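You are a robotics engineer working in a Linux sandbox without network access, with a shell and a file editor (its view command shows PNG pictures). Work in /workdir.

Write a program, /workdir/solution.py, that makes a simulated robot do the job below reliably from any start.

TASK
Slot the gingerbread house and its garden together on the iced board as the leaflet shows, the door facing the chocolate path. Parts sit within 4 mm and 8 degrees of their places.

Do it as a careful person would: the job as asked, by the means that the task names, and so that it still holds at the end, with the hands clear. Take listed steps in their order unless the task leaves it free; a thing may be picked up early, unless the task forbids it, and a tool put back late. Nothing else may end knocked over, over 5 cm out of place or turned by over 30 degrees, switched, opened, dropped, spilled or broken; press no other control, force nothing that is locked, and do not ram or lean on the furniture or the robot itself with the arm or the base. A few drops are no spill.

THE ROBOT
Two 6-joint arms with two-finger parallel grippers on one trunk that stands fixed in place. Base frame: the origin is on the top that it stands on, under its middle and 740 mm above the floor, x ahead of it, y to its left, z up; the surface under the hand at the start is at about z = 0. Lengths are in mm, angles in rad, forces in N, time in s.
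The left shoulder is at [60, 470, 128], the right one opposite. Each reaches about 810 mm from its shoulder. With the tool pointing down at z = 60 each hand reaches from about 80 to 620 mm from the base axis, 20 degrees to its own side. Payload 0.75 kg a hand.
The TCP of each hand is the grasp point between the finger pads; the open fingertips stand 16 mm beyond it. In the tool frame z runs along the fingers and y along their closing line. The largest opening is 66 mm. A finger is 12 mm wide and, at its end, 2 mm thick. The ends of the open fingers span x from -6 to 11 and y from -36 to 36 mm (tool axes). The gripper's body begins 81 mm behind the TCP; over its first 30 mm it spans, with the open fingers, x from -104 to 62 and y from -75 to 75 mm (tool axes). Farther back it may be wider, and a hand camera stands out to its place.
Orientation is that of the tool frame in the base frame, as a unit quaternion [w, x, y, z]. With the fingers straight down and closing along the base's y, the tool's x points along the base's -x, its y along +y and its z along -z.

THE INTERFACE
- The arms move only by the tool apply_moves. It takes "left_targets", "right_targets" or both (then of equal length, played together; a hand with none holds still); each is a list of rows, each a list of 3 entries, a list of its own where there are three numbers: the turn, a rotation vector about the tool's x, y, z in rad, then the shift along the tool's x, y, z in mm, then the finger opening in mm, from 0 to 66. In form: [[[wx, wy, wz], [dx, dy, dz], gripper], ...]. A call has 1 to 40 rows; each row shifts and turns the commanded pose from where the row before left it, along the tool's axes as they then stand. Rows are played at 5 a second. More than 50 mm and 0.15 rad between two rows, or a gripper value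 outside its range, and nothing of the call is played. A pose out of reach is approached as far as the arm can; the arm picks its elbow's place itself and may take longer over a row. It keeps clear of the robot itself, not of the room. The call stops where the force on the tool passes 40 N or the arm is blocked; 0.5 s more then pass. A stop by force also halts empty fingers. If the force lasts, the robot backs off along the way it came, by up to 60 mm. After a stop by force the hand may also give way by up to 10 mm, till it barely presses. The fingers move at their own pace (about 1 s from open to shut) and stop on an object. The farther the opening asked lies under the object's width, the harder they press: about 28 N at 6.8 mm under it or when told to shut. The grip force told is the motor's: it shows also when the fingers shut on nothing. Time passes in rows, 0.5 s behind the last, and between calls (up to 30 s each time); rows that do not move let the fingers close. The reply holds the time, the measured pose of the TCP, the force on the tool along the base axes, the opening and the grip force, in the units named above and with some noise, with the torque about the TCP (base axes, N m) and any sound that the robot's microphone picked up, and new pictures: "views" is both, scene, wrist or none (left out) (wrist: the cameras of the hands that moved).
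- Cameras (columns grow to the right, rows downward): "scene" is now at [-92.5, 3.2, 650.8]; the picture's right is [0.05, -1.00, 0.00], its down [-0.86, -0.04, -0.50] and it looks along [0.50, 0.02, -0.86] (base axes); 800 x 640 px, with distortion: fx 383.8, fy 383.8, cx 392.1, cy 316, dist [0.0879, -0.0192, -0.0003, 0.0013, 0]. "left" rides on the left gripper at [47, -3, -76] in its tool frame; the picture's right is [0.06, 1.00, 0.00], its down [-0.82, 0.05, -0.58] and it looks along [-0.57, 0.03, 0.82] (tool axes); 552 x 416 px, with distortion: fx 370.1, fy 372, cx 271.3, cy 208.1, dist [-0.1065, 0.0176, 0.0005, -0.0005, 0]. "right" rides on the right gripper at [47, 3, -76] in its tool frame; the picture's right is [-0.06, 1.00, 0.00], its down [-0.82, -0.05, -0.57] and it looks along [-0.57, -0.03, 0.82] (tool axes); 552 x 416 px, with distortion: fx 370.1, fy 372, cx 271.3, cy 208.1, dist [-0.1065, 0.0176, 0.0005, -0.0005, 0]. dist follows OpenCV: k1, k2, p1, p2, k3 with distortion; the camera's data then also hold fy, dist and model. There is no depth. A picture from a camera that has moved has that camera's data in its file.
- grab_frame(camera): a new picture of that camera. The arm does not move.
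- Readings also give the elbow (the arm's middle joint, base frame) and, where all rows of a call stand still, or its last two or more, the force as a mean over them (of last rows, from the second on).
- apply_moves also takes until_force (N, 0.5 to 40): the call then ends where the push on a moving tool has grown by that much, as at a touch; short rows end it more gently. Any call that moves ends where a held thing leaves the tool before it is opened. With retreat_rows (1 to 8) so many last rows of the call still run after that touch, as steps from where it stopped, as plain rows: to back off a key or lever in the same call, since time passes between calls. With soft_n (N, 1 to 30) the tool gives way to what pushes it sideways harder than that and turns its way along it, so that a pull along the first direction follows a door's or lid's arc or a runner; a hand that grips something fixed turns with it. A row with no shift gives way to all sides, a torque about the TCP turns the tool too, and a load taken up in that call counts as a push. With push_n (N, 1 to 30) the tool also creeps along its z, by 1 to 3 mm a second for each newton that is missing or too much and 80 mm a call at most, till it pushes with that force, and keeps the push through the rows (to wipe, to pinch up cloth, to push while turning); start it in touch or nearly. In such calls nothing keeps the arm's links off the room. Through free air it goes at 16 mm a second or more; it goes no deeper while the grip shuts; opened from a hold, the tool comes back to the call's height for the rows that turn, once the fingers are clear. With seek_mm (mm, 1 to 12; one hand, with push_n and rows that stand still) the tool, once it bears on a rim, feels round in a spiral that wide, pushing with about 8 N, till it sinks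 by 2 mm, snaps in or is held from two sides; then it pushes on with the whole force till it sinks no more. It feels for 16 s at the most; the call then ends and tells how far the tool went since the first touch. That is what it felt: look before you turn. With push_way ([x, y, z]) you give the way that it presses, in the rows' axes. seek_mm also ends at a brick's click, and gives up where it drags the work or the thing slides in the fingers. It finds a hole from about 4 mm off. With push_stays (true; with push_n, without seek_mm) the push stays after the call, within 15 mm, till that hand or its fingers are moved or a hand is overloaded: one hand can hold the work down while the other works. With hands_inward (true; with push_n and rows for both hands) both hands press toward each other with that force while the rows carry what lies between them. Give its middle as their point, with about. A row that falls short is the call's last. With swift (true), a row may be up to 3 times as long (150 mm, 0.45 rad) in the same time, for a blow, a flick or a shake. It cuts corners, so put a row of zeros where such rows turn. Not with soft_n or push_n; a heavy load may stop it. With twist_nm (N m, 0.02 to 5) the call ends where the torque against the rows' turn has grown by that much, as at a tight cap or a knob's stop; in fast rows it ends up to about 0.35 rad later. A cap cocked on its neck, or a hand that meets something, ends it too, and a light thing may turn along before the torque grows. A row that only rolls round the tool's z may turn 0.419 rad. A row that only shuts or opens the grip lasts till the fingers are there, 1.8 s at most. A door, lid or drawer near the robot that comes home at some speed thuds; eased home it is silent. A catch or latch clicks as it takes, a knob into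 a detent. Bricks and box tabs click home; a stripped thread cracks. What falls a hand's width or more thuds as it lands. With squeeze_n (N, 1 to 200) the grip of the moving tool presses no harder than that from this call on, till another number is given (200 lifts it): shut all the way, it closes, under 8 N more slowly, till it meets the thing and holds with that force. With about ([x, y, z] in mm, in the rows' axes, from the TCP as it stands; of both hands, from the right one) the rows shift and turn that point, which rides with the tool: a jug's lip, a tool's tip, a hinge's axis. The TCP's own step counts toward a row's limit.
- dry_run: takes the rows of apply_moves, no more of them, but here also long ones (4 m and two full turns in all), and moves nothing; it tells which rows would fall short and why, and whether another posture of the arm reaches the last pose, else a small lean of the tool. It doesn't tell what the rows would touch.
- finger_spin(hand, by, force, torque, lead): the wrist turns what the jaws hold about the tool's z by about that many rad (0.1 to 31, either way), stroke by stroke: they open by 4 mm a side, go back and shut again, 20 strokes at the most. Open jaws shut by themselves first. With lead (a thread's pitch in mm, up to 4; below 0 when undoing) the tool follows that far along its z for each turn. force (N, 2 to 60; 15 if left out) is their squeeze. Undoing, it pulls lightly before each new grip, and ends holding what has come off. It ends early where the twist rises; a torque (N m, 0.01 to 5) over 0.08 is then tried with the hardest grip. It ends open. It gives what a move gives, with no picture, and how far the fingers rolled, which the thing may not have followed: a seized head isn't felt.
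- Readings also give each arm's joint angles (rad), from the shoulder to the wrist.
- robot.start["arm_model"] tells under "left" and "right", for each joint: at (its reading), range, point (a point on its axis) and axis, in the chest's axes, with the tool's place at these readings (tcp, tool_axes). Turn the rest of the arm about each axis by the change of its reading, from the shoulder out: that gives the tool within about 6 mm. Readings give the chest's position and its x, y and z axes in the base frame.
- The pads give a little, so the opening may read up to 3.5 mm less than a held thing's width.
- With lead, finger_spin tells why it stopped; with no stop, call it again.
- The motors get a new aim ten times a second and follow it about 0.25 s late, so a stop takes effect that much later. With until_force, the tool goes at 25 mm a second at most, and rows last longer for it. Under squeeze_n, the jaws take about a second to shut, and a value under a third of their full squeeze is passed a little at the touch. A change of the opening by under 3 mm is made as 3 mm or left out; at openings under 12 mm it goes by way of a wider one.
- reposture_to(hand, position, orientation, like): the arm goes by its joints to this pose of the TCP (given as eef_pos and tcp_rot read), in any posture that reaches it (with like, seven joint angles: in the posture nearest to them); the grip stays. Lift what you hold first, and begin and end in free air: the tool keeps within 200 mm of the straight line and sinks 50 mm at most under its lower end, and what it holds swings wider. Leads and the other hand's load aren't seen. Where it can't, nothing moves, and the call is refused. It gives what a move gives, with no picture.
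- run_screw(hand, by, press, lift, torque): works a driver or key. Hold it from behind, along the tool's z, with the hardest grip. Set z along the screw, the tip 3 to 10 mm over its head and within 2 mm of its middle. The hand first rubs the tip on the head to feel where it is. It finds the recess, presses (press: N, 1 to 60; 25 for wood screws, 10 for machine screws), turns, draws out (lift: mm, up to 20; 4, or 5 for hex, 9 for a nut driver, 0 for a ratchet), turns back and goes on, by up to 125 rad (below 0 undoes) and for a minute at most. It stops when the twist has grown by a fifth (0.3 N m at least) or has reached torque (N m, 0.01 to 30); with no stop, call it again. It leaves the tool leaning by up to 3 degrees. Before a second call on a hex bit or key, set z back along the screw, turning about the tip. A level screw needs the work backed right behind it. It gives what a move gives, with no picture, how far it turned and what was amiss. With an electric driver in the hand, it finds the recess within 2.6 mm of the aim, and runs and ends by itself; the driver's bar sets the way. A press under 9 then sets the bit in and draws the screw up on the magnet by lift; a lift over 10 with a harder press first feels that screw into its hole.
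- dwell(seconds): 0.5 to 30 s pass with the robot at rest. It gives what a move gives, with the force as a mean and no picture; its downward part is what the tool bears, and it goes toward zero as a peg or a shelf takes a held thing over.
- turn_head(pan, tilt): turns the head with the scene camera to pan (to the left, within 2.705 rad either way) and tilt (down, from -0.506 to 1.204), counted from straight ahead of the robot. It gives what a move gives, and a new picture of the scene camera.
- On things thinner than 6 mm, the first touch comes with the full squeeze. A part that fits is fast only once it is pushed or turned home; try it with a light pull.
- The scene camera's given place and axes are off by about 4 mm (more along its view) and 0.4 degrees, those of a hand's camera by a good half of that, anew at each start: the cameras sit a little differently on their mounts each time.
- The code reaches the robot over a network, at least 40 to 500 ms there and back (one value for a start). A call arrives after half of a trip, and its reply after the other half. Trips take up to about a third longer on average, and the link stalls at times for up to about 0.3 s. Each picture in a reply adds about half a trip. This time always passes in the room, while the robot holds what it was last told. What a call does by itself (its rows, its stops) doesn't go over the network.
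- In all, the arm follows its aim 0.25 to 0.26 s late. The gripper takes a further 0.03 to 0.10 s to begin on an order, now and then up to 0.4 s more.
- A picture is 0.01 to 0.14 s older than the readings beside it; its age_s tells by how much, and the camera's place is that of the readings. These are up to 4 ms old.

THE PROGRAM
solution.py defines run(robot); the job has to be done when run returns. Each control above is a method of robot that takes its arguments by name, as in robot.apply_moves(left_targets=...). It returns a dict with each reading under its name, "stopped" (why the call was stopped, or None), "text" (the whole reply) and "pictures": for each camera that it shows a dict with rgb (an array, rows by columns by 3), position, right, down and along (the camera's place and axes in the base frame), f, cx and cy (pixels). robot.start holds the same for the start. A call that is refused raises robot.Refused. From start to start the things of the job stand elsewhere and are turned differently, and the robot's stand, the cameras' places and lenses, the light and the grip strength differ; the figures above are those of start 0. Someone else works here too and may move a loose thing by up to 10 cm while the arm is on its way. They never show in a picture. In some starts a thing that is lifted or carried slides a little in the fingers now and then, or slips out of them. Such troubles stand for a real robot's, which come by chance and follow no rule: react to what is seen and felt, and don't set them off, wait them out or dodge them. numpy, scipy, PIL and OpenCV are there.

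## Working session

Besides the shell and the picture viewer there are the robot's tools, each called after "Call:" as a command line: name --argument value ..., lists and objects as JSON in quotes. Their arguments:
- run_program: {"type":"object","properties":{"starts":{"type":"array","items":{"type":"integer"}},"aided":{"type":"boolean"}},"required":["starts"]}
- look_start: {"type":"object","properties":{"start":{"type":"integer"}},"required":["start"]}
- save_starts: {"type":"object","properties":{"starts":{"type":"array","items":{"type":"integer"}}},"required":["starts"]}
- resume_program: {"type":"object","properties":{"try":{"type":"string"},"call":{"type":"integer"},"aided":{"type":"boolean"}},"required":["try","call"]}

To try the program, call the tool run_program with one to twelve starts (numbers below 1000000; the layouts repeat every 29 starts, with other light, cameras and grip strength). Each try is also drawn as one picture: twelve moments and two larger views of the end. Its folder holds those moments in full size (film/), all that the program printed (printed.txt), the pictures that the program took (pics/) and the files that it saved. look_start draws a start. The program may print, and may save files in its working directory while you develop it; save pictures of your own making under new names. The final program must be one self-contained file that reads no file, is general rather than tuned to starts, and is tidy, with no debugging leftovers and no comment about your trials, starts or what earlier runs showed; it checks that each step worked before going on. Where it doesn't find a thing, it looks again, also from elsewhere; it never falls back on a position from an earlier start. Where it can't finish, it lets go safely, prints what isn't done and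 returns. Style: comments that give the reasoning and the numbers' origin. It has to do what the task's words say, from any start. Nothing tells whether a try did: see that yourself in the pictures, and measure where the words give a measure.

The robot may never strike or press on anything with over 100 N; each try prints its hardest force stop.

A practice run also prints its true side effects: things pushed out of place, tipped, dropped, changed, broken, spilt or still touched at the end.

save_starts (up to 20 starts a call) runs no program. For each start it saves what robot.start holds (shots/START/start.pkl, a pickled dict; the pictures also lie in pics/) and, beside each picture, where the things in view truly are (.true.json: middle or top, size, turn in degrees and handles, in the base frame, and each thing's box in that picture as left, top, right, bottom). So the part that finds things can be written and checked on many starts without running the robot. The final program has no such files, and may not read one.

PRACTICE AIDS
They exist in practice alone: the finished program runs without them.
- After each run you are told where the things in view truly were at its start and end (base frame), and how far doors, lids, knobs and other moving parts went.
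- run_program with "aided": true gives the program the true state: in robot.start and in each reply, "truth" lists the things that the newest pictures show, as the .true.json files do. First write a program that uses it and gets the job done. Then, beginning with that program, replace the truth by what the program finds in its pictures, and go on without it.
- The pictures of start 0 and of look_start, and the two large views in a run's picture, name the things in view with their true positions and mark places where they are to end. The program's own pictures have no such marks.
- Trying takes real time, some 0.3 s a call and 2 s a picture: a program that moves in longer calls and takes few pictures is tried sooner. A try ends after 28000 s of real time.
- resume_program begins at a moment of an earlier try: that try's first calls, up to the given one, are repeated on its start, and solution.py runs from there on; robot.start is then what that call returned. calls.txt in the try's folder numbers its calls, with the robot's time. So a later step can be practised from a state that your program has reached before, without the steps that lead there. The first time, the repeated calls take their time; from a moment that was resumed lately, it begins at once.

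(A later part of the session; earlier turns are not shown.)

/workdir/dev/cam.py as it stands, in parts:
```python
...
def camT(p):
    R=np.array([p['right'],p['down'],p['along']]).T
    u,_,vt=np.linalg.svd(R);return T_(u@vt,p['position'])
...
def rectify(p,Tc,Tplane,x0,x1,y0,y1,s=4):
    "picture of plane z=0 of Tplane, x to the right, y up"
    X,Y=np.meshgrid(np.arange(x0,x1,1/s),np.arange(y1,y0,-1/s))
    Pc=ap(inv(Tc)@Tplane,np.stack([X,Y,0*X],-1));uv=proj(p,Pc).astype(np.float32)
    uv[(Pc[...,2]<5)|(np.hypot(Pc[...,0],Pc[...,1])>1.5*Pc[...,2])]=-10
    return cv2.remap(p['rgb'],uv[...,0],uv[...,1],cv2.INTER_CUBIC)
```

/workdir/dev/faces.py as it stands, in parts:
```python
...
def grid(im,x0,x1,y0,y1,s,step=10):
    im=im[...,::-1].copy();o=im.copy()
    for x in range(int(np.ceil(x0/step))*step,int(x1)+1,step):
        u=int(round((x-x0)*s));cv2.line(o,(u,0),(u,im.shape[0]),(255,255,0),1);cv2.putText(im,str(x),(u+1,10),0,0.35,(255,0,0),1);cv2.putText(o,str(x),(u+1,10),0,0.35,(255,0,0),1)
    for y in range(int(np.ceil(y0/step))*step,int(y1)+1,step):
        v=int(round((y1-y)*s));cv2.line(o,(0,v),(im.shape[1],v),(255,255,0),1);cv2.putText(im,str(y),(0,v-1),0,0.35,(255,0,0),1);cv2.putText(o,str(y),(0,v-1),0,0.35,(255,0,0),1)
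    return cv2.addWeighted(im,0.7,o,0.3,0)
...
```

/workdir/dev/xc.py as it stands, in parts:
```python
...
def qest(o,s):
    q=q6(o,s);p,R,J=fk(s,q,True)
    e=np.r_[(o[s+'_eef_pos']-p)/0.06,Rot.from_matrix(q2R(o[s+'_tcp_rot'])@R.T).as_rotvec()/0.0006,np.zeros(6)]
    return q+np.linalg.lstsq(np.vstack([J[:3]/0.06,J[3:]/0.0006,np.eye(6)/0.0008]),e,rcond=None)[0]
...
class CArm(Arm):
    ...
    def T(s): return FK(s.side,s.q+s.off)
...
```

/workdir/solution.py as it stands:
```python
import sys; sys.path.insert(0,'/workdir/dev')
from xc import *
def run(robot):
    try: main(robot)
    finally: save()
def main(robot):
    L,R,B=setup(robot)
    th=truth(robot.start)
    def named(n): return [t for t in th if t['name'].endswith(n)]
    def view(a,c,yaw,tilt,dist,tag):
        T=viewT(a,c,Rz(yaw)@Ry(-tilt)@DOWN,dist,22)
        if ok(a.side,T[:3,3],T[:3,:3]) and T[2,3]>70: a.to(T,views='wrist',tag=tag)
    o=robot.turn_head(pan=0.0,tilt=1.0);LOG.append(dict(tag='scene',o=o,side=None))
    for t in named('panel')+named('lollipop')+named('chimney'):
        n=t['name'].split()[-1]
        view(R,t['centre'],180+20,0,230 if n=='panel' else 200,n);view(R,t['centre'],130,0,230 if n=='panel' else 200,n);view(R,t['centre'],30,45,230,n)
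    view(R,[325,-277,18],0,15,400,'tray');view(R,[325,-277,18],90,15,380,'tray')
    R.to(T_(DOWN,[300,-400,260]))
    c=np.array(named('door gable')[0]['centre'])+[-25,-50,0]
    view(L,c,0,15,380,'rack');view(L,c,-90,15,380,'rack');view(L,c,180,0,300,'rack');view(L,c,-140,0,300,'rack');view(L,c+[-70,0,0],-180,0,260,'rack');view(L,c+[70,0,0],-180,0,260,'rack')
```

```bash
cd /workdir; python3 - <<'E'
import sys;sys.path.insert(0,'dev')
from xc import *
for r in ('21','7','15'):
    L=pickle.load(open(f'runs/012_start{r}/log.pkl','rb'))
    n=0
    for i,l in enumerate(L):
        if l['side'] and 'p' in l:
            e=np.linalg.norm(l['o'][l['side']+'_eef_pos']-l['p'])
            if e>25 and (n<1 or l['side']=='left'):
                n+=1;s=l['side'];prev=[x for x in L[:i] if x['side']==s][-1]
                print(r,i,l['tag'],s,'from',ik(s,prev['p'],prev['R']).round(2),'to',ik(s,l['p'],l['R']).round(2),'at',q6(l['o'],s),l['o'][s+'_elbow'],l['o'][s+'_eef_pos'])
                print('   ',[x for x in l['o']['text'].split('\n') if not x.startswith(('left_','right_','chest','head','t:'))])
E
```

```text
21 22 panel right from [ 0.45 -0.33  2.11  0.06  1.33 -1.81] to [ 2.69 -1.29  2.96 -0.61  1.88  2.09] at [ 2.007 -0.993  2.693 -0.408  1.705  0.885] [152.9, -668.0, 342.0] [119.2, -410.6, 126.4]
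    ["right hand out of reach, approached as far as the arm can: row 15 (row 15: the arm would meet the robot's body; short by 4.0 mm and 0.052 rad)", "right joints allow a turn about the tool's z of: [0.0, 0.0]"]
21 37 rack left from [ 0.36 -0.33  1.81  0.    1.67  0.36] to [ 1.02 -0.7   1.91 -0.21  1.81  0.92] at [ 0.81  -0.597  1.906 -0.169  1.775  0.831] [-22.1, 557.0, 410.0] [208.7, 361.8, 290.6]
    ["left joints allow a turn about the tool's z of: [3.84, -2.094]", 'the left upper arm leant on something, up to 170 N', 'hardest press of base, trunk or arm so far: 168 N', 'stops so far: 2, the hardest at 40 N', 'stopped in row 6 (left hand): the arm was blocked (upper arm on something outside); the commanded pose is now the measured one']
7 22 panel right from [ 0.43 -0.32  2.1   0.08  1.36 -1.72] to [ 2.67 -1.29  2.95 -0.58  1.91  2.18] at [ 1.908 -0.946  2.656 -0.36   1.716  0.843] [129.1, -667.0, 352.0] [114.3, -414.7, 130.8]
    ["right hand out of reach, approached as far as the arm can: row 15 (row 15: the arm would meet the robot's body; short by 8.0 mm and 0.122 rad)", "right joints allow a turn about the tool's z of: [0.0, 0.0]"]
15 22 panel right from [ 0.5  -0.32  2.09 -0.07  1.34 -1.77] to [ 2.74 -1.28  2.94 -0.73  1.89  2.13] at [ 2.183 -1.035  2.73  -0.571  1.751  1.155] [190.8, -656.0, 333.0] [138.4, -397.0, 135.8]
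    ["right hand out of reach, approached as far as the arm can: row 18 (row 18: the arm would meet the robot's body; short by 5.0 mm and 0.105 rad)", "right joints allow a turn about the tool's z of: [0.0, -0.175]"]
15 37 rack left from [ 0.36 -0.33  1.81  0.    1.67  0.36] to [ 1.15 -0.68  1.9  -0.2   1.82  1.09] at [ 0.916 -0.574  1.871 -0.141  1.777  0.906] [-9.1, 560.0, 411.9] [197.2, 337.0, 295.9]
    ["left joints allow a turn about the tool's z of: [3.84, -2.094]", 'the left upper arm leant on something, up to 93 N', 'hardest press of base, trunk or arm so far: 92 N', 'stops so far: 2, the hardest at 45 N', 'stopped in row 7 (left hand): the arm was blocked (upper arm on something outside); the commanded pose is now the measured one']
```

View /workdir/runs/012_start7/film.png

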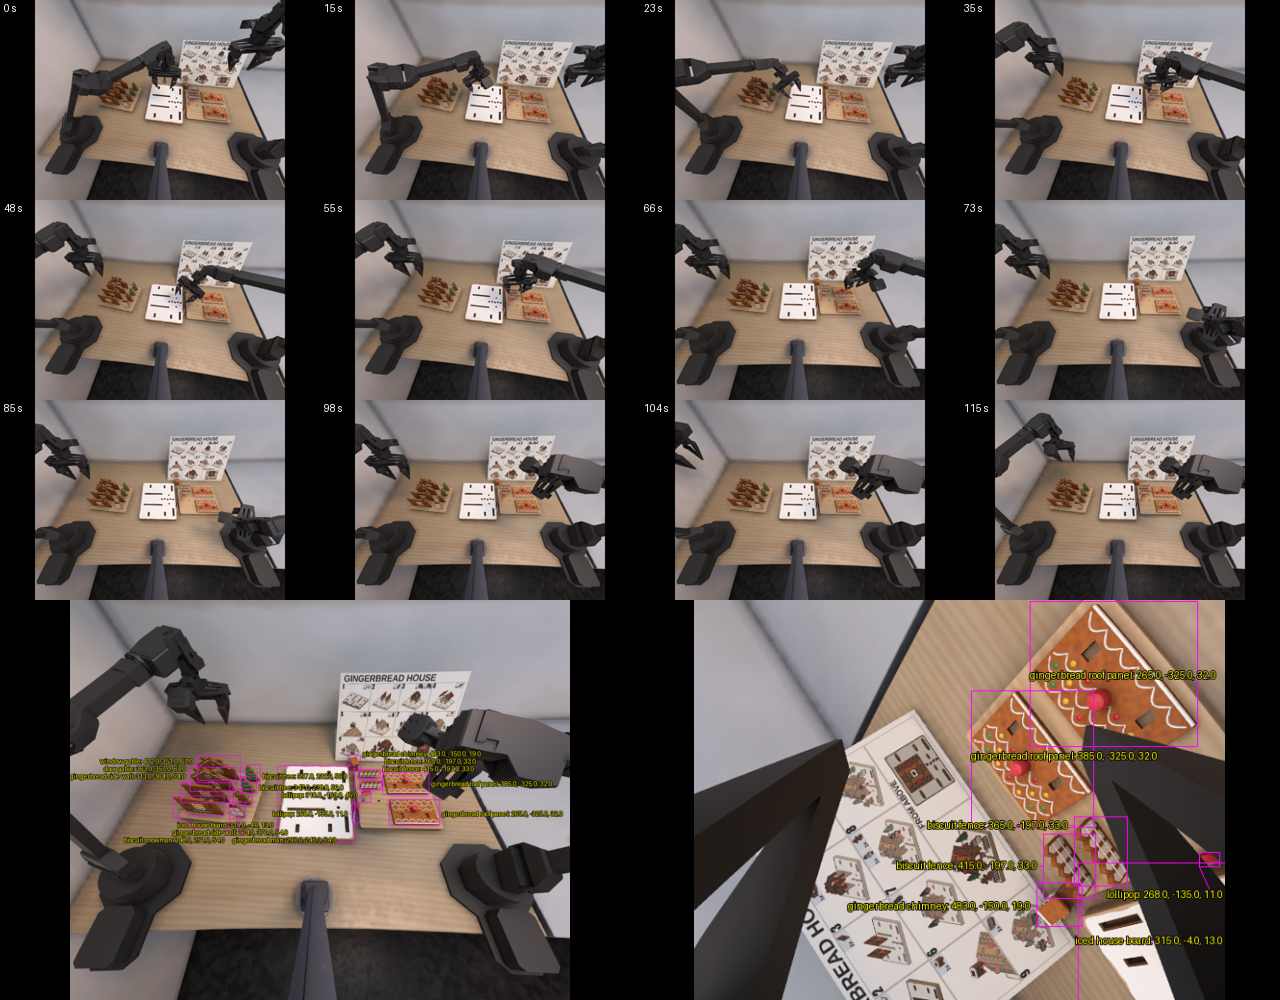

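```bash
cd /workdir; cat > tmp/f3.py <<'E'
import sys;sys.path.insert(0,'/workdir/dev')
from faces import *
L=pickle.load(open('runs/012_start21/log.pkl','rb'));L2=pickle.load(open('runs/012_start15/log.pkl','rb'))
ims=[]
for l in [l for l in L if l['tag']=='panel'][:2]:
    p=l['o']['pictures'][l['side']];print(l['Tc'][:3,3])
    ims.append(grid(rectify(p,l['Tc'],T_(p=(265,-328.7,26)),-56,56,-80,80,5),-56,56,-80,80,5))
cv2.imwrite('tmp/a.png',np.hstack(ims))
ims=[]
l=[l for l in L2 if l['tag']=='tray'][1];p=l['o']['pictures'][l['side']]
ims.append(grid(rectify(p,l['Tc'],T_(p=(325,-277,18)),-150,250,-170,190,2),-150,250,-170,190,2,20))
l=[l for l in L if l['tag']=='rack'][1];p=l['o']['pictures'][l['side']]
ims.append(grid(rectify(p,l['Tc'],T_(Rz(6),(370,398,18)),-180,160,-220,140,2),-180,160,-220,140,2,20))
cv2.imwrite('tmp/b.png',np.hstack(ims))
ims=[l['o']['pictures']['right']['rgb'][...,::-1] for l in L2 if l['tag'] in('lollipop','chimney')][1:]
cv2.imwrite('tmp/c.png',np.vstack([np.hstack([im[20:260,96:456] for im in ims[k:k+4]]) for k in (0,4)]))
E
python3 tmp/f3.py
```

```text
[ 347.03661724 -302.49610384  251.68838251]
[ 317.87886201 -391.23840952  242.71262538]
```

View /workdir/tmp/a.png

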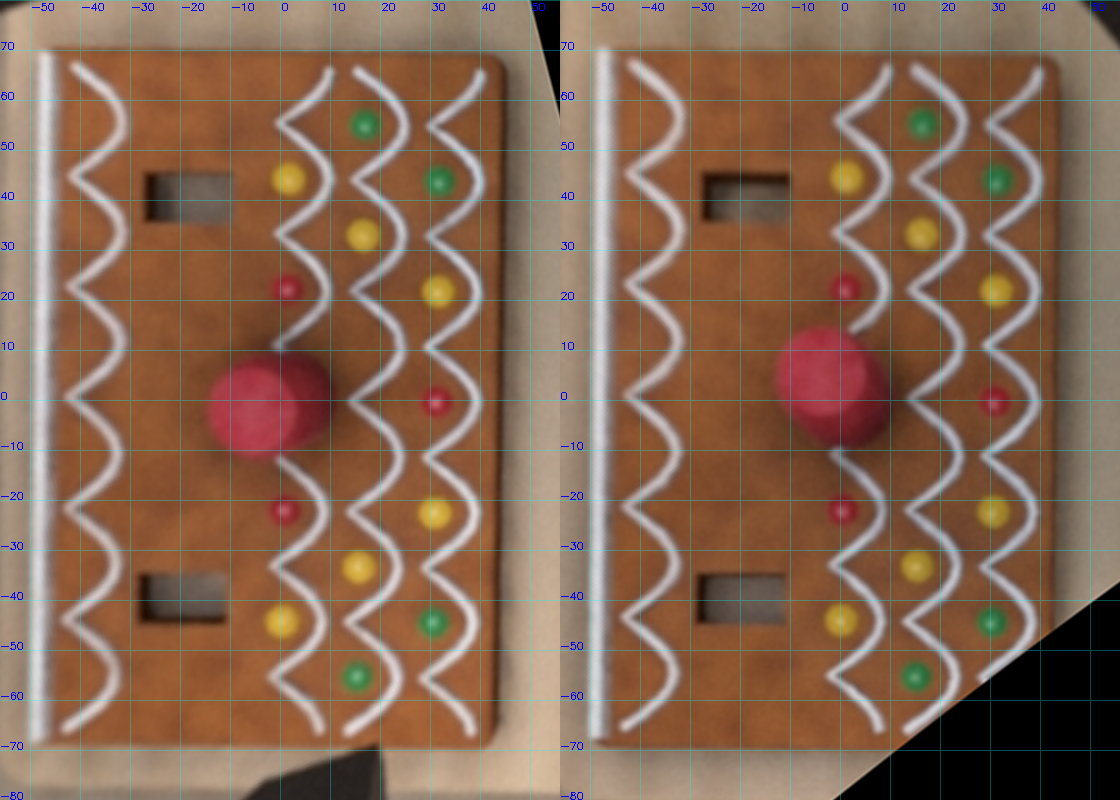

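View /workdir/tmp/b.png

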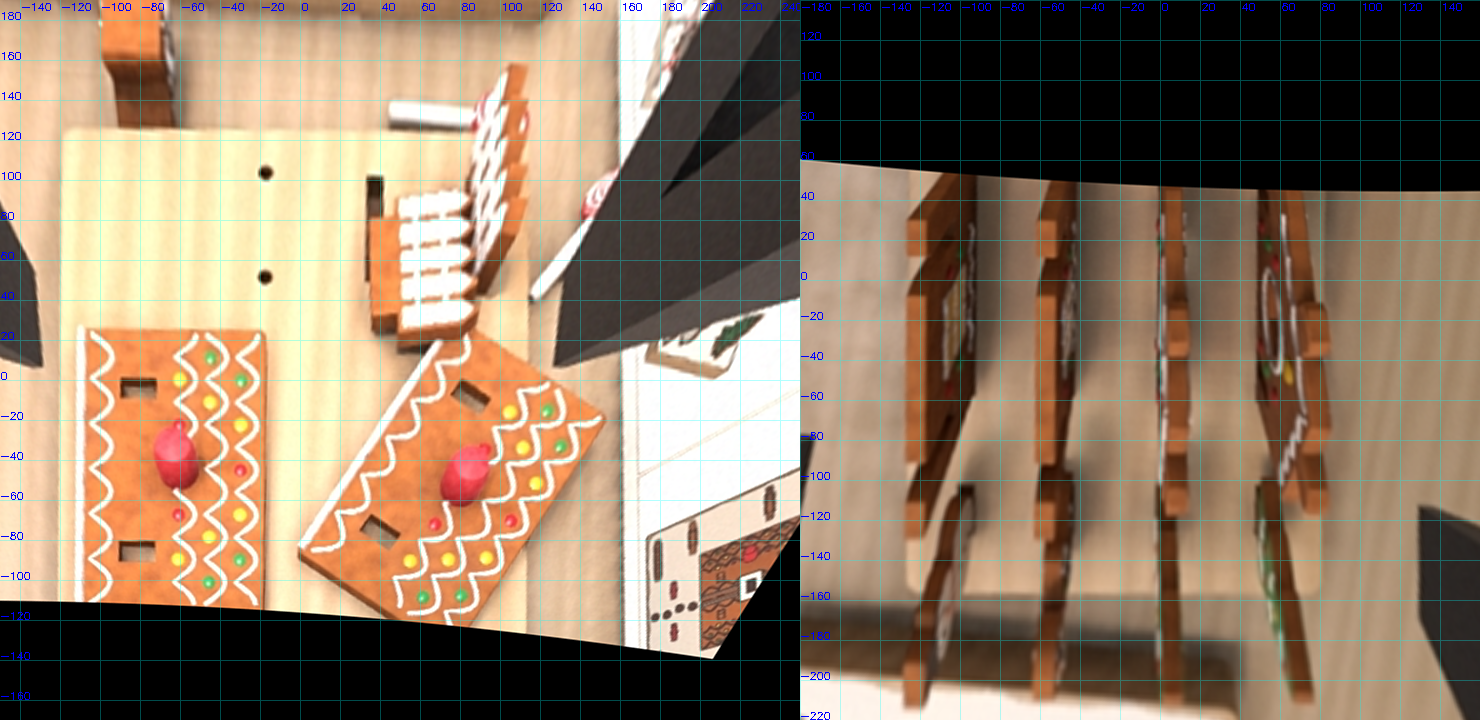

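View /workdir/tmp/c.png

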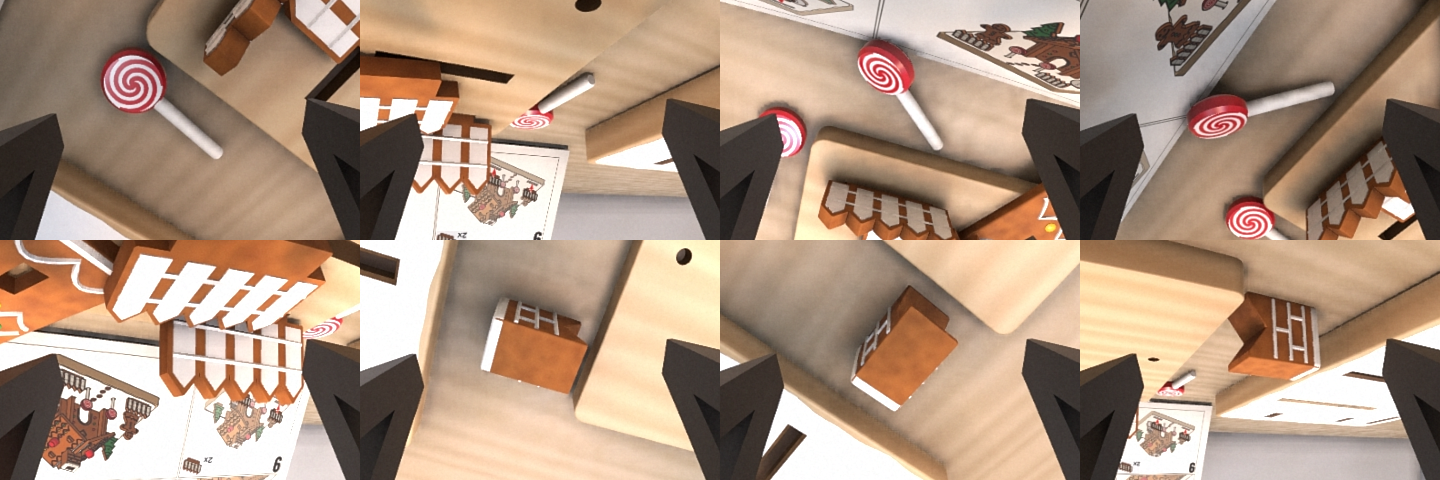

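```bash
cd /workdir; cat > tmp/f4.py <<'E'
import sys;sys.path.insert(0,'/workdir/dev')
from faces import *
ims=[]
for s in (0,2,3,7,8,11,12,15,16,22,25,28):
    o=pickle.load(open(f'shots/{s}/start.pkl','rb'));p=o['pictures']['scene']
    im=grid(rectify(p,camT(p),T_(Rz(-90)),-100,520,300,700,0.8),-100,520,300,700,0.8,50)
    cv2.putText(im,str(s),(30,40),0,1,(0,0,255),2);ims.append(im)
cv2.imwrite('tmp/a.png',np.vstack([np.hstack(ims[k:k+3]) for k in range(0,12,3)]))
E
python3 tmp/f4.py
```

```text
(no output)
```

View /workdir/tmp/a.png

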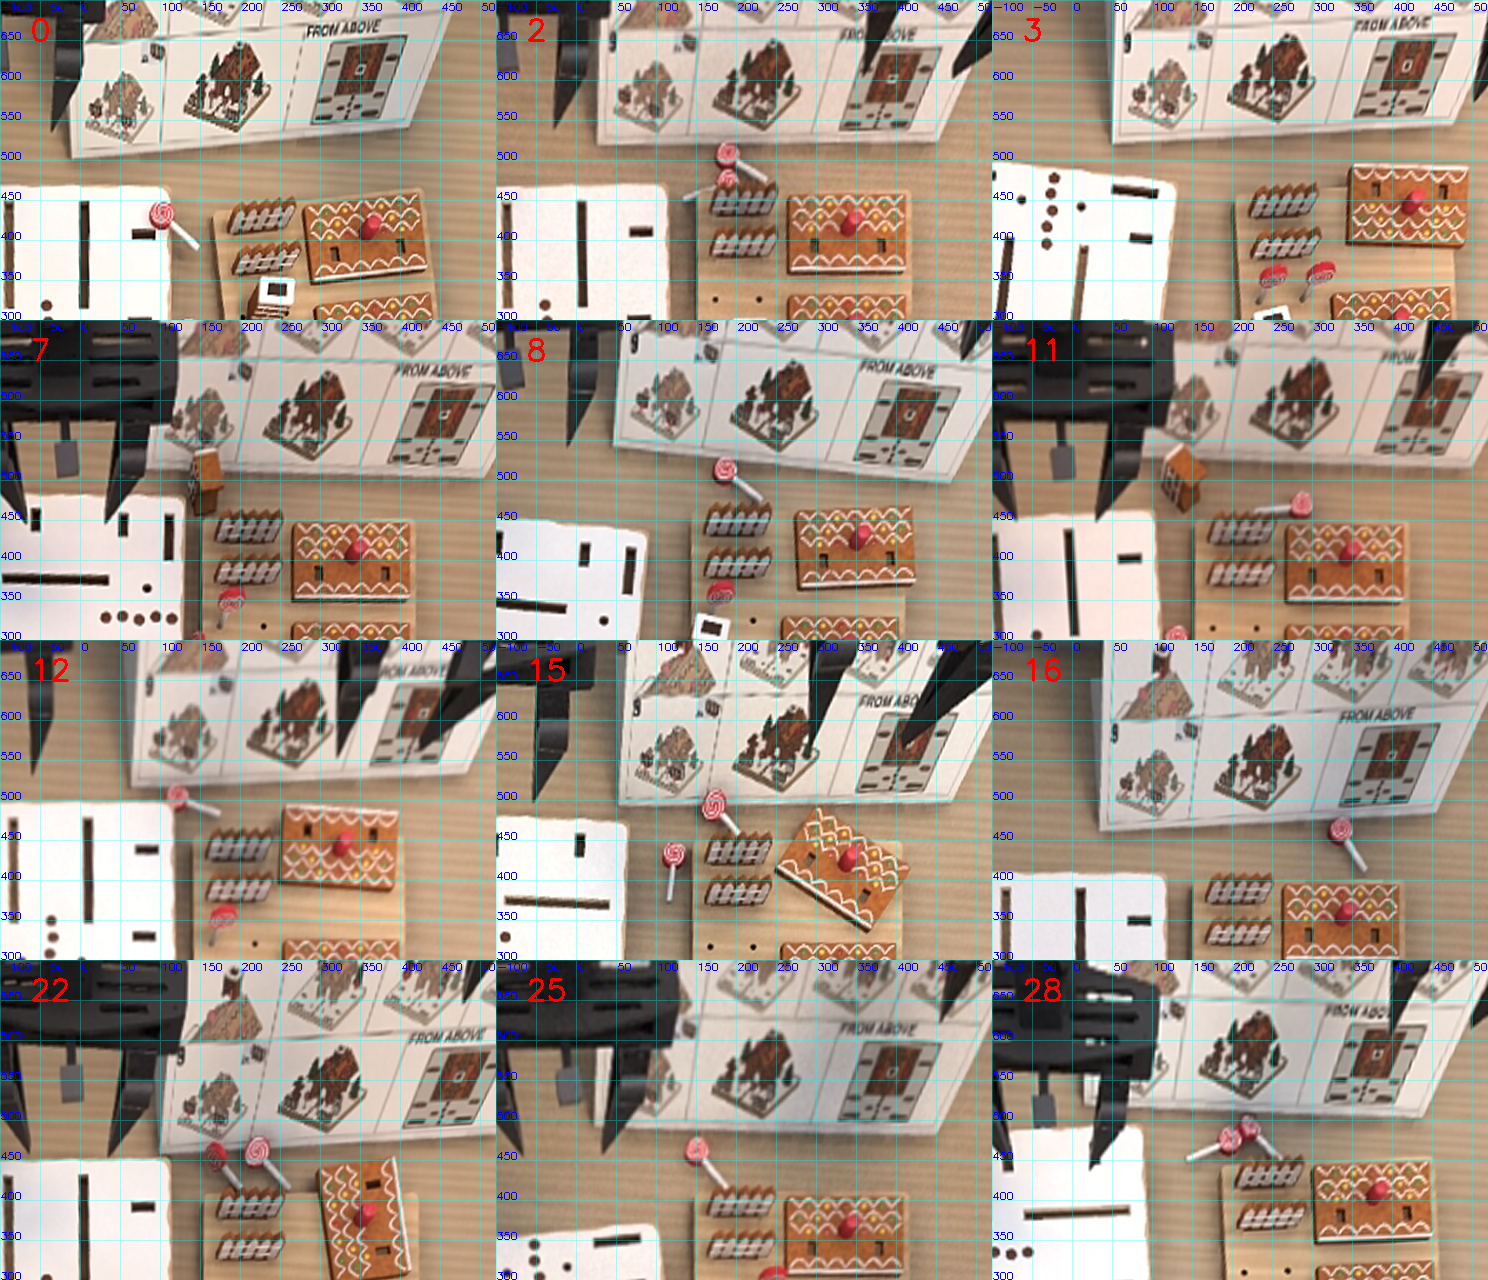

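```bash
cd /workdir; cat > tmp/lag.py <<'E'
import sys;sys.path.insert(0,'/workdir/dev')
from xc import *
for run in ('007_start21','007_start13','011_start21','012_start15'):
  L=pickle.load(open(f'runs/{run}/log.pkl','rb'))
  for s in('left','right'):
    ls=[l for l in L if l['side']==s and 'p' in l];D=[]
    for a,b in zip(ls,ls[1:]):
        if b['o']['stopped'] or np.linalg.norm(b['o'][s+'_eef_pos']-b['p'])>25 or b['tag'] in('servo','sq'): continue
        qa,qb=qest(a['o'],s),qest(b['o'],s);u=ik(s,b['p'],b['R']);J=fk(s,qb,True)[2]
        D.append((qb-qa,(u-qb)*1000,J[2]))
    d,e,Jz=map(np.array,zip(*D));print(run,s,len(d))
    for j in range(6):
        m=np.abs(d[:,j])>0.04
        if m.sum()<8: continue
        sg=np.sign(d[m,j]);g=Jz[m,j]/300
        X=np.c_[sg,np.ones(m.sum()),g,sg*np.abs(g)]
        w=np.linalg.solve(X.T@X+np.diag([0,0,.02,.1]),X.T@e[m,j]);w2=np.linalg.lstsq(X[:,:2],e[m,j],rcond=None)[0]
        print('  ',j,m.sum(),'h,b,a,k',w.round(1),'rms',(X@w-e[m,j]).std().round(1),'| h,b',w2.round(1),(X[:,:2]@w2-e[m,j]).std().round(1),'g',g.min().round(2),g.max().round(2))
E
python3 tmp/lag.py
```

```text
007_start21 left 134
   0 16 h,b,a,k [1.9 0.2 0.  0. ] rms 4.6 | h,b [1.9 0.2] 4.6 g 0.0 0.0
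   1 15 h,b,a,k [15.  24.2 16.4  2.5] rms 2.5 | h,b [17.6  0.5] 4.3 g -1.83 -0.86
   2 19 h,b,a,k [ -0.6 -22.6 -17.    6.4] rms 3.8 | h,b [ 6.3 -5. ] 4.1 g -1.19 -0.97
   3 12 h,b,a,k [  2.    1.6 -14.2   1. ] rms 2.9 | h,b [1.3 2.1] 3.1 g -0.18 0.15
   4 26 h,b,a,k [4.6 4.  9.6 6.7] rms 2.8 | h,b [5.3 3.3] 3.0 g -0.24 0.01
   5 18 h,b,a,k [3.3 1.4 0.  0. ] rms 5.3 | h,b [3.3 1.4] 5.3 g -0.0 0.0
007_start21 right 44
   0 12 h,b,a,k [1.5 0.1 0.  0. ] rms 2.4 | h,b [1.5 0.1] 2.4 g 0.0 0.0
   1 18 h,b,a,k [27.5 32.9 29.8 -4.4] rms 4.5 | h,b [ 18.5 -16.4] 7.9 g -1.89 -0.85
   2 30 h,b,a,k [-12.1  66.8  60.1  16.8] rms 9.4 | h,b [4.6 6.2] 10.1 g -1.18 -0.96
   3 8 h,b,a,k [2.4 6.3 6.3 1.3] rms 1.1 | h,b [2.9 5.8] 1.2 g -0.2 0.03
   4 27 h,b,a,k [  2.6  -5.6 -21.9  -1.2] rms 5.6 | h,b [ 2.  -5.1] 5.8 g -0.22 0.03
   5 17 h,b,a,k [ 3.5  1.7 -0.  -0. ] rms 3.2 | h,b [3.5 1.7] 3.2 g -0.0 0.0
007_start13 left 134
   0 16 h,b,a,k [ 0.4 -0.4  0.   0. ] rms 4.1 | h,b [ 0.4 -0.4] 4.1 g 0.0 0.0
   1 17 h,b,a,k [17.  34.6 22.3  0.7] rms 2.0 | h,b [16.5  1.8] 4.9 g -1.85 -0.86
   2 19 h,b,a,k [ -0.  -12.5  -7.2   6.1] rms 5.0 | h,b [ 6.3 -5. ] 5.1 g -1.19 -0.97
   3 11 h,b,a,k [  1.8  -0.5 -29.6   0.3] rms 2.8 | h,b [0.2 0.4] 3.9 g -0.18 0.15
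   4 30 h,b,a,k [ 3.3  3.5 18.7  8.3] rms 4.0 | h,b [4.3 2.4] 4.4 g -0.24 0.02
   5 18 h,b,a,k [ 2.9  0.1  0.  -0. ] rms 5.4 | h,b [2.9 0.1] 5.4 g -0.0 0.0
007_start13 right 44
   0 12 h,b,a,k [ 1.5 -0.6  0.   0. ] rms 3.3 | h,b [ 1.5 -0.6] 3.3 g 0.0 0.0
   1 18 h,b,a,k [12.8 17.7 22.6  4.3] rms 3.4 | h,b [ 18.5 -19.1] 6.8 g -1.88 -0.85
   2 29 h,b,a,k [-10.2  32.3  24.9  16.4] rms 7.5 | h,b [6.3 7.2] 7.7 g -1.18 -0.97
   3 8 h,b,a,k [0.2 9.3 6.1 1.8] rms 1.9 | h,b [0.7 8.8] 2.0 g -0.2 0.03
   4 26 h,b,a,k [ 4.1 -4.1 -5.2 -2. ] rms 5.2 | h,b [ 3.9 -3.9] 5.2 g -0.22 0.02
   5 17 h,b,a,k [ 3.3  0.2 -0.   0. ] rms 3.7 | h,b [3.3 0.2] 3.7 g -0.0 0.0
011_start21 left 58
   0 39 h,b,a,k [2.3 1.  0.  0. ] rms 5.1 | h,b [2.3 1. ] 5.1 g 0.0 0.0
   1 37 h,b,a,k [12.6 40.6 30.4  5.3] rms 5.4 | h,b [13.8  0.6] 8.4 g -1.93 -0.86
   2 51 h,b,a,k [ 12.3 -16.7  -9.7  -5.9] rms 3.3 | h,b [ 5.9 -6.4] 3.9 g -1.46 -0.89
   3 16 h,b,a,k [ -6.7   2.5 -25.1  30.9] rms 4.2 | h,b [ 3.7 -5.4] 7.7 g -0.23 0.62
   4 42 h,b,a,k [ 4.6  2.7 14.9 -1.2] rms 4.4 | h,b [5.1 2.5] 4.6 g -0.28 0.15
   5 40 h,b,a,k [ 3.8  3.  -0.   0. ] rms 7.2 | h,b [3.8 3. ] 7.2 g -0.0 0.0
011_start21 right 67
   0 42 h,b,a,k [1.4 1.3 0.  0. ] rms 3.8 | h,b [1.4 1.3] 3.8 g 0.0 0.0
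   1 45 h,b,a,k [15.4  3.7  6.4  0.4] rms 3.6 | h,b [15.  -4.7] 4.0 g -1.94 -0.82
   2 58 h,b,a,k [  7.6 -12.2  -6.1   0.5] rms 5.5 | h,b [ 8.1 -5.9] 5.6 g -1.46 -0.82
   3 15 h,b,a,k [-1.6  4.6 -0.1  9.3] rms 4.6 | h,b [1.6 5.3] 5.0 g -0.24 0.61
   4 47 h,b,a,k [3.8 3.2 5.  1.3] rms 4.4 | h,b [4.  3.1] 4.4 g -0.26 0.12
   5 43 h,b,a,k [ 3.4  0.5  0.  -0. ] rms 5.4 | h,b [3.4 0.5] 5.4 g -0.0 0.0
012_start15 left 13
   0 12 h,b,a,k [ 1.6 -0.   0.   0. ] rms 4.8 | h,b [ 1.6 -0. ] 4.8 g 0.0 0.0
   1 12 h,b,a,k [-5.7 -8.2 -3.5 15.9] rms 7.5 | h,b [12.8 -2.2] 8.2 g -1.46 -0.86
   2 12 h,b,a,k [ 3.3 11.1 12.9  4. ] rms 4.7 | h,b [ 7. -2.] 4.9 g -1.21 -0.91
   4 11 h,b,a,k [ 2.9  0.3 14.7  2. ] rms 3.9 | h,b [ 3.4 -0.2] 4.2 g -0.28 0.05
   5 13 h,b,a,k [ 1.3  2.4 -0.   0. ] rms 5.2 | h,b [1.3 2.4] 5.2 g -0.0 0.0
012_start15 right 21
   0 20 h,b,a,k [1.5 2.4 0.  0. ] rms 16.1 | h,b [1.5 2.4] 16.1 g 0.0 0.0
   1 19 h,b,a,k [ 9.7 16.9 11.4  5.2] rms 11.8 | h,b [15.3  2.5] 12.6 g -1.76 -0.68
   2 20 h,b,a,k [ 11.7 -44.  -27.5  -0.5] rms 18.6 | h,b [ 11.6 -15.6] 18.7 g -1.21 -0.89
   3 14 h,b,a,k [-42.   31.6  -3.4  70.5] rms 87.0 | h,b [-34.2  31.1] 87.7 g -0.33 0.25
   4 17 h,b,a,k [  4.3   8.4 -11.1  40.3] rms 14.7 | h,b [7.8 6.7] 15.8 g -0.27 0.23
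   5 21 h,b,a,k [-18.9 -22.4   0.   -0. ] rms 81.8 | h,b [-18.9 -22.4] 81.8 g -0.0 0.0
```

```bash
mkdir -p /workdir/src; cd /workdir; cat > src/10_geometry.py <<'E'
import itertools

import cv2
import numpy as np
from scipy.optimize import least_squares
from scipy.spatial.transform import Rotation

X, Y, Z = np.eye(3)
DEG = np.pi / 180


class Trouble(Exception):
    """A step did not work; the caller looks again and plans anew."""


# --------------------------------------------------------------------------- geometry

def rot(axis, angle):
    return cv2.Rodrigues(np.asarray(axis, float) * angle)[0]


def pose(rotation=np.eye(3), position=(0, 0, 0)):
    T = np.eye(4)
    T[:3, :3], T[:3, 3] = rotation, position
    return T


def shift(position):
    return pose(position=position)


def level(x, y, z=0, yaw=0):
    """An upright pose; yaw is in degrees."""
    return pose(rot(Z, yaw * DEG), (x, y, z))


def inverse(T):
    return pose(T[:3, :3].T, -T[:3, :3].T @ T[:3, 3])


def apply(T, points):
    return points @ T[:3, :3].T + T[:3, 3]


def unit(v):
    return v / (np.linalg.norm(v, axis=-1, keepdims=True) + 1e-12)


def turn_of(R):
    return Rotation.from_matrix(R[:3, :3]).as_rotvec()


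def tool_axes(pointing, camera_side):
    """The tool's orientation with z along pointing and x (the camera's side) toward camera_side."""
    z = unit(np.asarray(pointing, float))
    y = unit(np.cross(z, camera_side))
    return np.column_stack([np.cross(y, z), y, z])


def displaced(T, step, pivot):
    """T after a shift step[:3] and a turn step[3:] about pivot, all in its parent's axes."""
    R = rot(step[3:], 1)
    return pose(R, pivot + step[:3] - R @ pivot) @ T


# --------------------------------------------------------------------------- kinematics
# The figures are those of robot.start["arm_model"]. Joint angles are kept in the right
# arm's sense for both arms: waist, shoulder, elbow, forearm roll, wrist pitch, wrist roll.

SHOULDER = {"left": np.array([60., 470, 128]), "right": np.array([60., -470, 128])}
JOINT_SIGN = {"left": np.array([-1, 1, 1, -1, 1, -1]), "right": np.ones(6)}
UPPER_ARM, FOREARM, HAND = np.array([59.55, 0, 300]), 300., 200.
# Well inside the joints' ranges, and away from a straight elbow (0.2), a straight wrist
# (0) and a hand folded onto its own base, where the robot's own solver would differ.
JOINT_LOW = np.array([-1.9, -0.8, 0.5, -2.85, 0.3, -2.9])
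JOINT_HIGH = np.array([1.9, 1.1, 2.75, 2.85, 2.1, 2.9])


def chain(side, q):
    """The tool's pose, and a point on and the direction of each joint's axis."""
    R1 = rot(Z, q[0])
    R3 = R1 @ rot(Y, q[1] + q[2])
    R4 = R3 @ rot(Z, q[3])
    R6 = R4 @ rot(Y, q[4]) @ rot(Z, q[5])
    base = SHOULDER[side]
    elbow = base + R1 @ rot(Y, q[1]) @ UPPER_ARM
    wrist = elbow + FOREARM * R3[:, 2]
    return (pose(R6, wrist + HAND * R6[:, 2]), np.array([base, base, elbow, wrist, wrist, wrist]),
            np.array([Z, R1[:, 1], R1[:, 1], R3[:, 2], R4[:, 1], R6[:, 2]]))


def forward(side, q):
    return chain(side, q)[0]


def jacobian(side, q):
    T, points, axes = chain(side, q)
    return np.vstack([np.cross(axes, T[:3, 3] - points).T, axes.T])


def solve_joints(side, T):
    """The elbow-up joint angles for a tool pose, or None if it is too far."""
    d = T[:3, 3] - HAND * T[:3, 2] - SHOULDER[side]
    upper, crook = np.linalg.norm(UPPER_ARM), np.arctan2(UPPER_ARM[0], UPPER_ARM[2])
    cosine = (d @ d - upper ** 2 - FOREARM ** 2) / (2 * upper * FOREARM)
    if abs(cosine) > 1:
        return None
    bend = np.arccos(cosine)
    waist, elbow = np.arctan2(d[1], d[0]), bend + crook
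    shoulder = (np.arctan2(np.hypot(d[0], d[1]), d[2]) - crook
                - np.arctan2(FOREARM * np.sin(bend), upper + FOREARM * cosine))
    M = (rot(Z, waist) @ rot(Y, shoulder + elbow)).T @ T[:3, :3]
    return np.array([waist, shoulder, elbow, np.arctan2(M[1, 2], M[0, 2]),
                     np.arccos(np.clip(M[2, 2], -1, 1)), np.arctan2(M[2, 1], -M[2, 0])])


def reach(side, T, slack=0.0):
    """As solve_joints, but None outside the joint ranges that are used here."""
    q = solve_joints(side, T)
    if q is None or (q < JOINT_LOW - slack).any() or (q > JOINT_HIGH + slack).any():
        return None
    return q


def read_tool(reply, side):
    w, x, y, z = reply[side + "_tcp_rot"]
    return pose(Rotation.from_quat([x, y, z, w]).as_matrix(), reply[side + "_eef_pos"])


def read_joints(reply, side):
    """The motors' angles. Each reading is rounded, so angles and tool pose are blended by their steps."""
    q = np.delete(reply[side + "_joint angles"], 2) * JOINT_SIGN[side]
    told, T = read_tool(reply, side), forward(side, q)
    weight = 1 / np.repeat([0.06, 0.0006, 0.0008], [3, 3, 6])
    gap = np.r_[told[:3, 3] - T[:3, 3], turn_of(told @ T.T * 1.0 if False else told[:3, :3] @ T[:3, :3].T), np.zeros(6)]
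    rows = np.vstack([jacobian(side, q), np.eye(6)])
    return q + np.linalg.lstsq(rows * weight[:, None], gap * weight, rcond=None)[0]
E
sed -i 's/turn_of(told @ T.T \* 1.0 if False else told\[:3, :3\] @ T\[:3, :3\].T)/turn_of(told[:3, :3] @ T[:3, :3].T)/' src/10_geometry.py
cat src/10_geometry.py > solution.py; cat >> solution.py <<'E'
np.set_printoptions(suppress=True,linewidth=200,precision=1)
class A:
    def __init__(s,robot,side):
        s.r=robot;s.side=side;s.cmd=read_tool(robot.start,side);s.q=read_joints(robot.start,side)
        s.edge=np.array([[-1],[1]])*np.array([3,15,7,3,4,3])*1e-3
    def play(s,qs):
        rows=[]
        for q in qs:
            T=forward(s.side,q);d=inverse(s.cmd)@T;rows.append([turn_of(d).tolist(),d[:3,3].tolist(),66]);s.cmd=T
        o=s.r.apply_moves(**{s.side+'_targets':rows});s.q=read_joints(o,s.side);s.u=qs[-1];s.o=o
    def sync(s,q):
        T=forward(s.side,q);x,y,z,w=Rotation.from_matrix(T[:3,:3]).as_quat()
        o=s.r.reposture_to(hand=s.side,position=T[:3,3].tolist(),orientation=[w,x,y,z],like=np.insert(q*JOINT_SIGN[s.side],2,0).tolist())
        s.cmd=T;s.q=read_joints(o,s.side);print('sync',o['t'],(q-s.q)*1000,[l for l in o['text'].split('\n') if not l.startswith(('left_','right_','chest','head','t:'))])
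    def go(s,T):
        q0=solve_joints(s.side,s.cmd);q1=solve_joints(s.side,T)
        n=int(max(np.abs(q1-q0).sum()/0.1,4))
        f=np.linspace(0,1,n+1)[1:];f=f-np.sin(2*np.pi*f)/(2*np.pi)*0.4
        s.play([q0+(q1-q0)*k for k in f])
    def nudge(s,T,far=False):
        qd=solve_joints(s.side,T);d=qd-s.q;q0=s.q
        lever=np.linalg.norm(jacobian(s.side,s.q)[:3],axis=0)+80
        sg=np.sign(d)*(np.abs(d)*lever>0.3)
        lag=np.where(sg>0,s.edge[1],np.where(sg<0,s.edge[0],s.edge.mean(0)))
        n=int(np.ceil(np.linalg.norm(T[:3,3]-forward(s.side,s.q)[:3,3])/4))
        s.play([q0+lag+d*k/n for k in range(1,n+1)]+[qd+lag])
        seen=s.u-s.q
        for j in np.nonzero(sg)[0]:
            k=int(sg[j]>0)
            if far: s.edge[:,j]+=seen[j]-s.edge[k,j]
            else: s.edge[k,j]=seen[j]
        E=forward(s.side,s.q);print(s.side[0],'sg',sg.astype(int),'lag',seen*1000,'err',E[:3,3]-T[:3,3],turn_of(E[:3,:3]@T[:3,:3].T)*1000,'foot',(apply(E,80*Z)-apply(T,80*Z))[:2])
def run(robot):
    for side,sg in (('left',1),('right',-1)):
        a=A(robot,side);a.sync(a.q)
        for p,d,c in (((330,sg*330,200),-Z,Y),((330,sg*20,200),-Z-0.4*sg*Y,sg*Y)):
            T=pose(tool_axes(d,c),p);a.go(shift([0,0,15])@T);print('at',(a.u-a.q)*1000)
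            a.nudge(T,True)
            for k in range(3): a.nudge(T)
            for dp in ((1,0,0),(0,1.5,0),(0,0,-5),(0,0,-5),(0,0,-5),(0,0,-10),(0,0,10),(0,0,10),(-1,-1,-5),(0,0,0)):
                T=shift(dp)@T;print(dp,end=' ');a.nudge(T)
        a.go(pose(tool_axes(-Z,-X),(300,sg*380,260)))
E
```

```text
(no output)
```

Call:
run_program --starts '[21]' --aided true

```text
start 21: the program crashed; ended at 1 s after 2 calls; force stops 0; side effects: none; picture: runs/013_start21/film.png
truly, at the start (base frame, mm): iced house board middle [314.0, 43.0, 13.0], turned -89.0 degrees; gingerbread side wall middle [320.0, 396.0, 54.0], turned -84.0 degrees; door gable middle [370.0, 402.0, 67.0], turned -84.0 degrees; gingerbread roof panel middle [265.0, -325.0, 32.0], turned 0.0 degrees; biscuit tree middle [433.0, 288.0, 56.0], turned -84.0 degrees; biscuit fence middle [415.0, -197.0, 33.0], turned -90.0 degrees; lollipop middle [310.0, -169.0, 45.0], turned -90.0 degrees; gingerbread side wall middle [270.0, 391.0, 54.0], turned -84.0 degrees; window gable middle [419.0, 408.0, 67.0], turned -84.0 degrees; gingerbread roof panel middle [385.0, -325.0, 32.0], turned 0.0 degrees; biscuit tree middle [383.0, 283.0, 56.0], turned -84.0 degrees; biscuit fence middle [365.0, -197.0, 33.0], turned -90.0 degrees; lollipop middle [310.0, -222.0, 45.0], turned -90.0 degrees; gingerbread chimney middle [245.0, -195.0, 41.0], turned -90.0 degrees; gingerbread man middle [333.0, 277.0, 54.0], turned -84.0 degrees; biscuit snowman middle [284.0, 272.0, 54.0], turned -84.0 degrees
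truly, at the end (base frame, mm): iced house board middle [314.0, 43.0, 13.0], turned -89.0 degrees; gingerbread side wall middle [320.0, 396.0, 54.0], turned -84.0 degrees; door gable middle [370.0, 402.0, 67.0], turned -84.0 degrees; gingerbread roof panel middle [265.0, -325.0, 32.0], turned 0.0 degrees; biscuit tree middle [433.0, 288.0, 56.0], turned -84.0 degrees; biscuit fence middle [415.0, -197.0, 33.0], turned -90.0 degrees; lollipop middle [310.0, -169.0, 45.0], turned -90.0 degrees; gingerbread side wall middle [270.0, 391.0, 54.0], turned -84.0 degrees; window gable middle [419.0, 408.0, 67.0], turned -84.0 degrees; gingerbread roof panel middle [385.0, -325.0, 32.0], turned 0.0 degrees; biscuit tree middle [383.0, 283.0, 56.0], turned -84.0 degrees; biscuit fence middle [365.0, -197.0, 33.0], turned -90.0 degrees; lollipop middle [310.0, -222.0, 45.0], turned -90.0 degrees; gingerbread chimney middle [245.0, -195.0, 41.0], turned -90.0 degrees; gingerbread man middle [333.0, 277.0, 54.0], turned -84.0 degrees; biscuit snowman middle [284.0, 272.0, 54.0], turned -84.0 degrees
sync 0.8 [ 0.5 -5.3 -0.  -1.7  0.1  0. ] []
Traceback (most recent call last):
  File "solution.py", line 174, in run
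    T=pose(tool_axes(d,c),p);a.go(shift([0,0,15])@T);print('at',(a.u-a.q)*1000)
                             ~~~~^^^^^^^^^^^^^^^^^^^
  File "solution.py", line 156, in go
    s.play([q0+(q1-q0)*k for k in f])
    ~~~~~~^^^^^^^^^^^^^^^^^^^^^^^^^^^
  File "solution.py", line 147, in play
    o=s.r.apply_moves(**{s.side+'_targets':rows});s.q=read_joints(o,s.side);s.u=qs[-1];s.o=o
Refused: the rows must be a list of 1 to 40 entries
```

```bash
cd /workdir; cat runs/013_start21/printed.txt | sed 's/  */ /g' | cut -c1-170 | head -34
```

```text
sync 0.8 [ 0.5 -5.3 -0. -1.7 0.1 0. ] []
Traceback (most recent call last):
 File "solution.py", line 174, in run
 T=pose(tool_axes(d,c),p);a.go(shift([0,0,15])@T);print('at',(a.u-a.q)*1000)
 ~~~~^^^^^^^^^^^^^^^^^^^
 File "solution.py", line 156, in go
 s.play([q0+(q1-q0)*k for k in f])
 ~~~~~~^^^^^^^^^^^^^^^^^^^^^^^^^^^
 File "solution.py", line 147, in play
 o=s.r.apply_moves(**{s.side+'_targets':rows});s.q=read_joints(o,s.side);s.u=qs[-1];s.o=o
Refused: the rows must be a list of 1 to 40 entries
```

```bash
cd /workdir; python3 - <<'E'
s=open('solution.py').read()
s=s.replace("        o=s.r.apply_moves(**{s.side+'_targets':rows});s.q","        for k in range(0,len(rows),40): o=s.r.apply_moves(**{s.side+'_targets':rows[k:k+40]})\n        s.q")
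s=s.replace("((330,sg*330,200),-Z,Y)","((330,sg*330,200),-Z,sg*Y)")
s+="    print('\\n'*3000)\n"
open('solution.py','w').write(s)
E
```

```text
(no output)
```

Call:
run_program --starts '[21]' --aided true

```text
start 21: the program ran to its end; ended at 113 s after 65 calls; force stops 0; side effects: none; picture: runs/014_start21/film.png
truly, at the start (base frame, mm): iced house board middle [314.0, 43.0, 13.0], turned -89.0 degrees; gingerbread side wall middle [320.0, 396.0, 54.0], turned -84.0 degrees; door gable middle [370.0, 402.0, 67.0], turned -84.0 degrees; gingerbread roof panel middle [265.0, -325.0, 32.0], turned 0.0 degrees; biscuit tree middle [433.0, 288.0, 56.0], turned -84.0 degrees; biscuit fence middle [415.0, -197.0, 33.0], turned -90.0 degrees; lollipop middle [310.0, -169.0, 45.0], turned -90.0 degrees; gingerbread side wall middle [270.0, 391.0, 54.0], turned -84.0 degrees; window gable middle [419.0, 408.0, 67.0], turned -84.0 degrees; gingerbread roof panel middle [385.0, -325.0, 32.0], turned 0.0 degrees; biscuit tree middle [383.0, 283.0, 56.0], turned -84.0 degrees; biscuit fence middle [365.0, -197.0, 33.0], turned -90.0 degrees; lollipop middle [310.0, -222.0, 45.0], turned -90.0 degrees; gingerbread chimney middle [245.0, -195.0, 41.0], turned -90.0 degrees; gingerbread man middle [333.0, 277.0, 54.0], turned -84.0 degrees; biscuit snowman middle [284.0, 272.0, 54.0], turned -84.0 degrees
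truly, at the end (base frame, mm): iced house board middle [314.0, 43.0, 13.0], turned -89.0 degrees; gingerbread side wall middle [320.0, 396.0, 54.0], turned -84.0 degrees; door gable middle [370.0, 402.0, 67.0], turned -84.0 degrees; gingerbread roof panel middle [265.0, -325.0, 32.0], turned 0.0 degrees; biscuit tree middle [433.0, 288.0, 56.0], turned -84.0 degrees; biscuit fence middle [415.0, -197.0, 33.0], turned -90.0 degrees; lollipop middle [310.0, -169.0, 45.0], turned -90.0 degrees; gingerbread side wall middle [270.0, 391.0, 54.0], turned -84.0 degrees; window gable middle [419.0, 408.0, 67.0], turned -84.0 degrees; gingerbread roof panel middle [385.0, -325.0, 32.0], turned 0.0 degrees; biscuit tree middle [383.0, 283.0, 56.0], turned -84.0 degrees; biscuit fence middle [365.0, -197.0, 33.0], turned -90.0 degrees; lollipop middle [310.0, -222.0, 45.0], turned -90.0 degrees; gingerbread chimney middle [245.0, -195.0, 41.0], turned -90.0 degrees; gingerbread man middle [333.0, 277.0, 54.0], turned -84.0 degrees; biscuit snowman middle [284.0, 272.0, 54.0], turned -84.0 degrees
```

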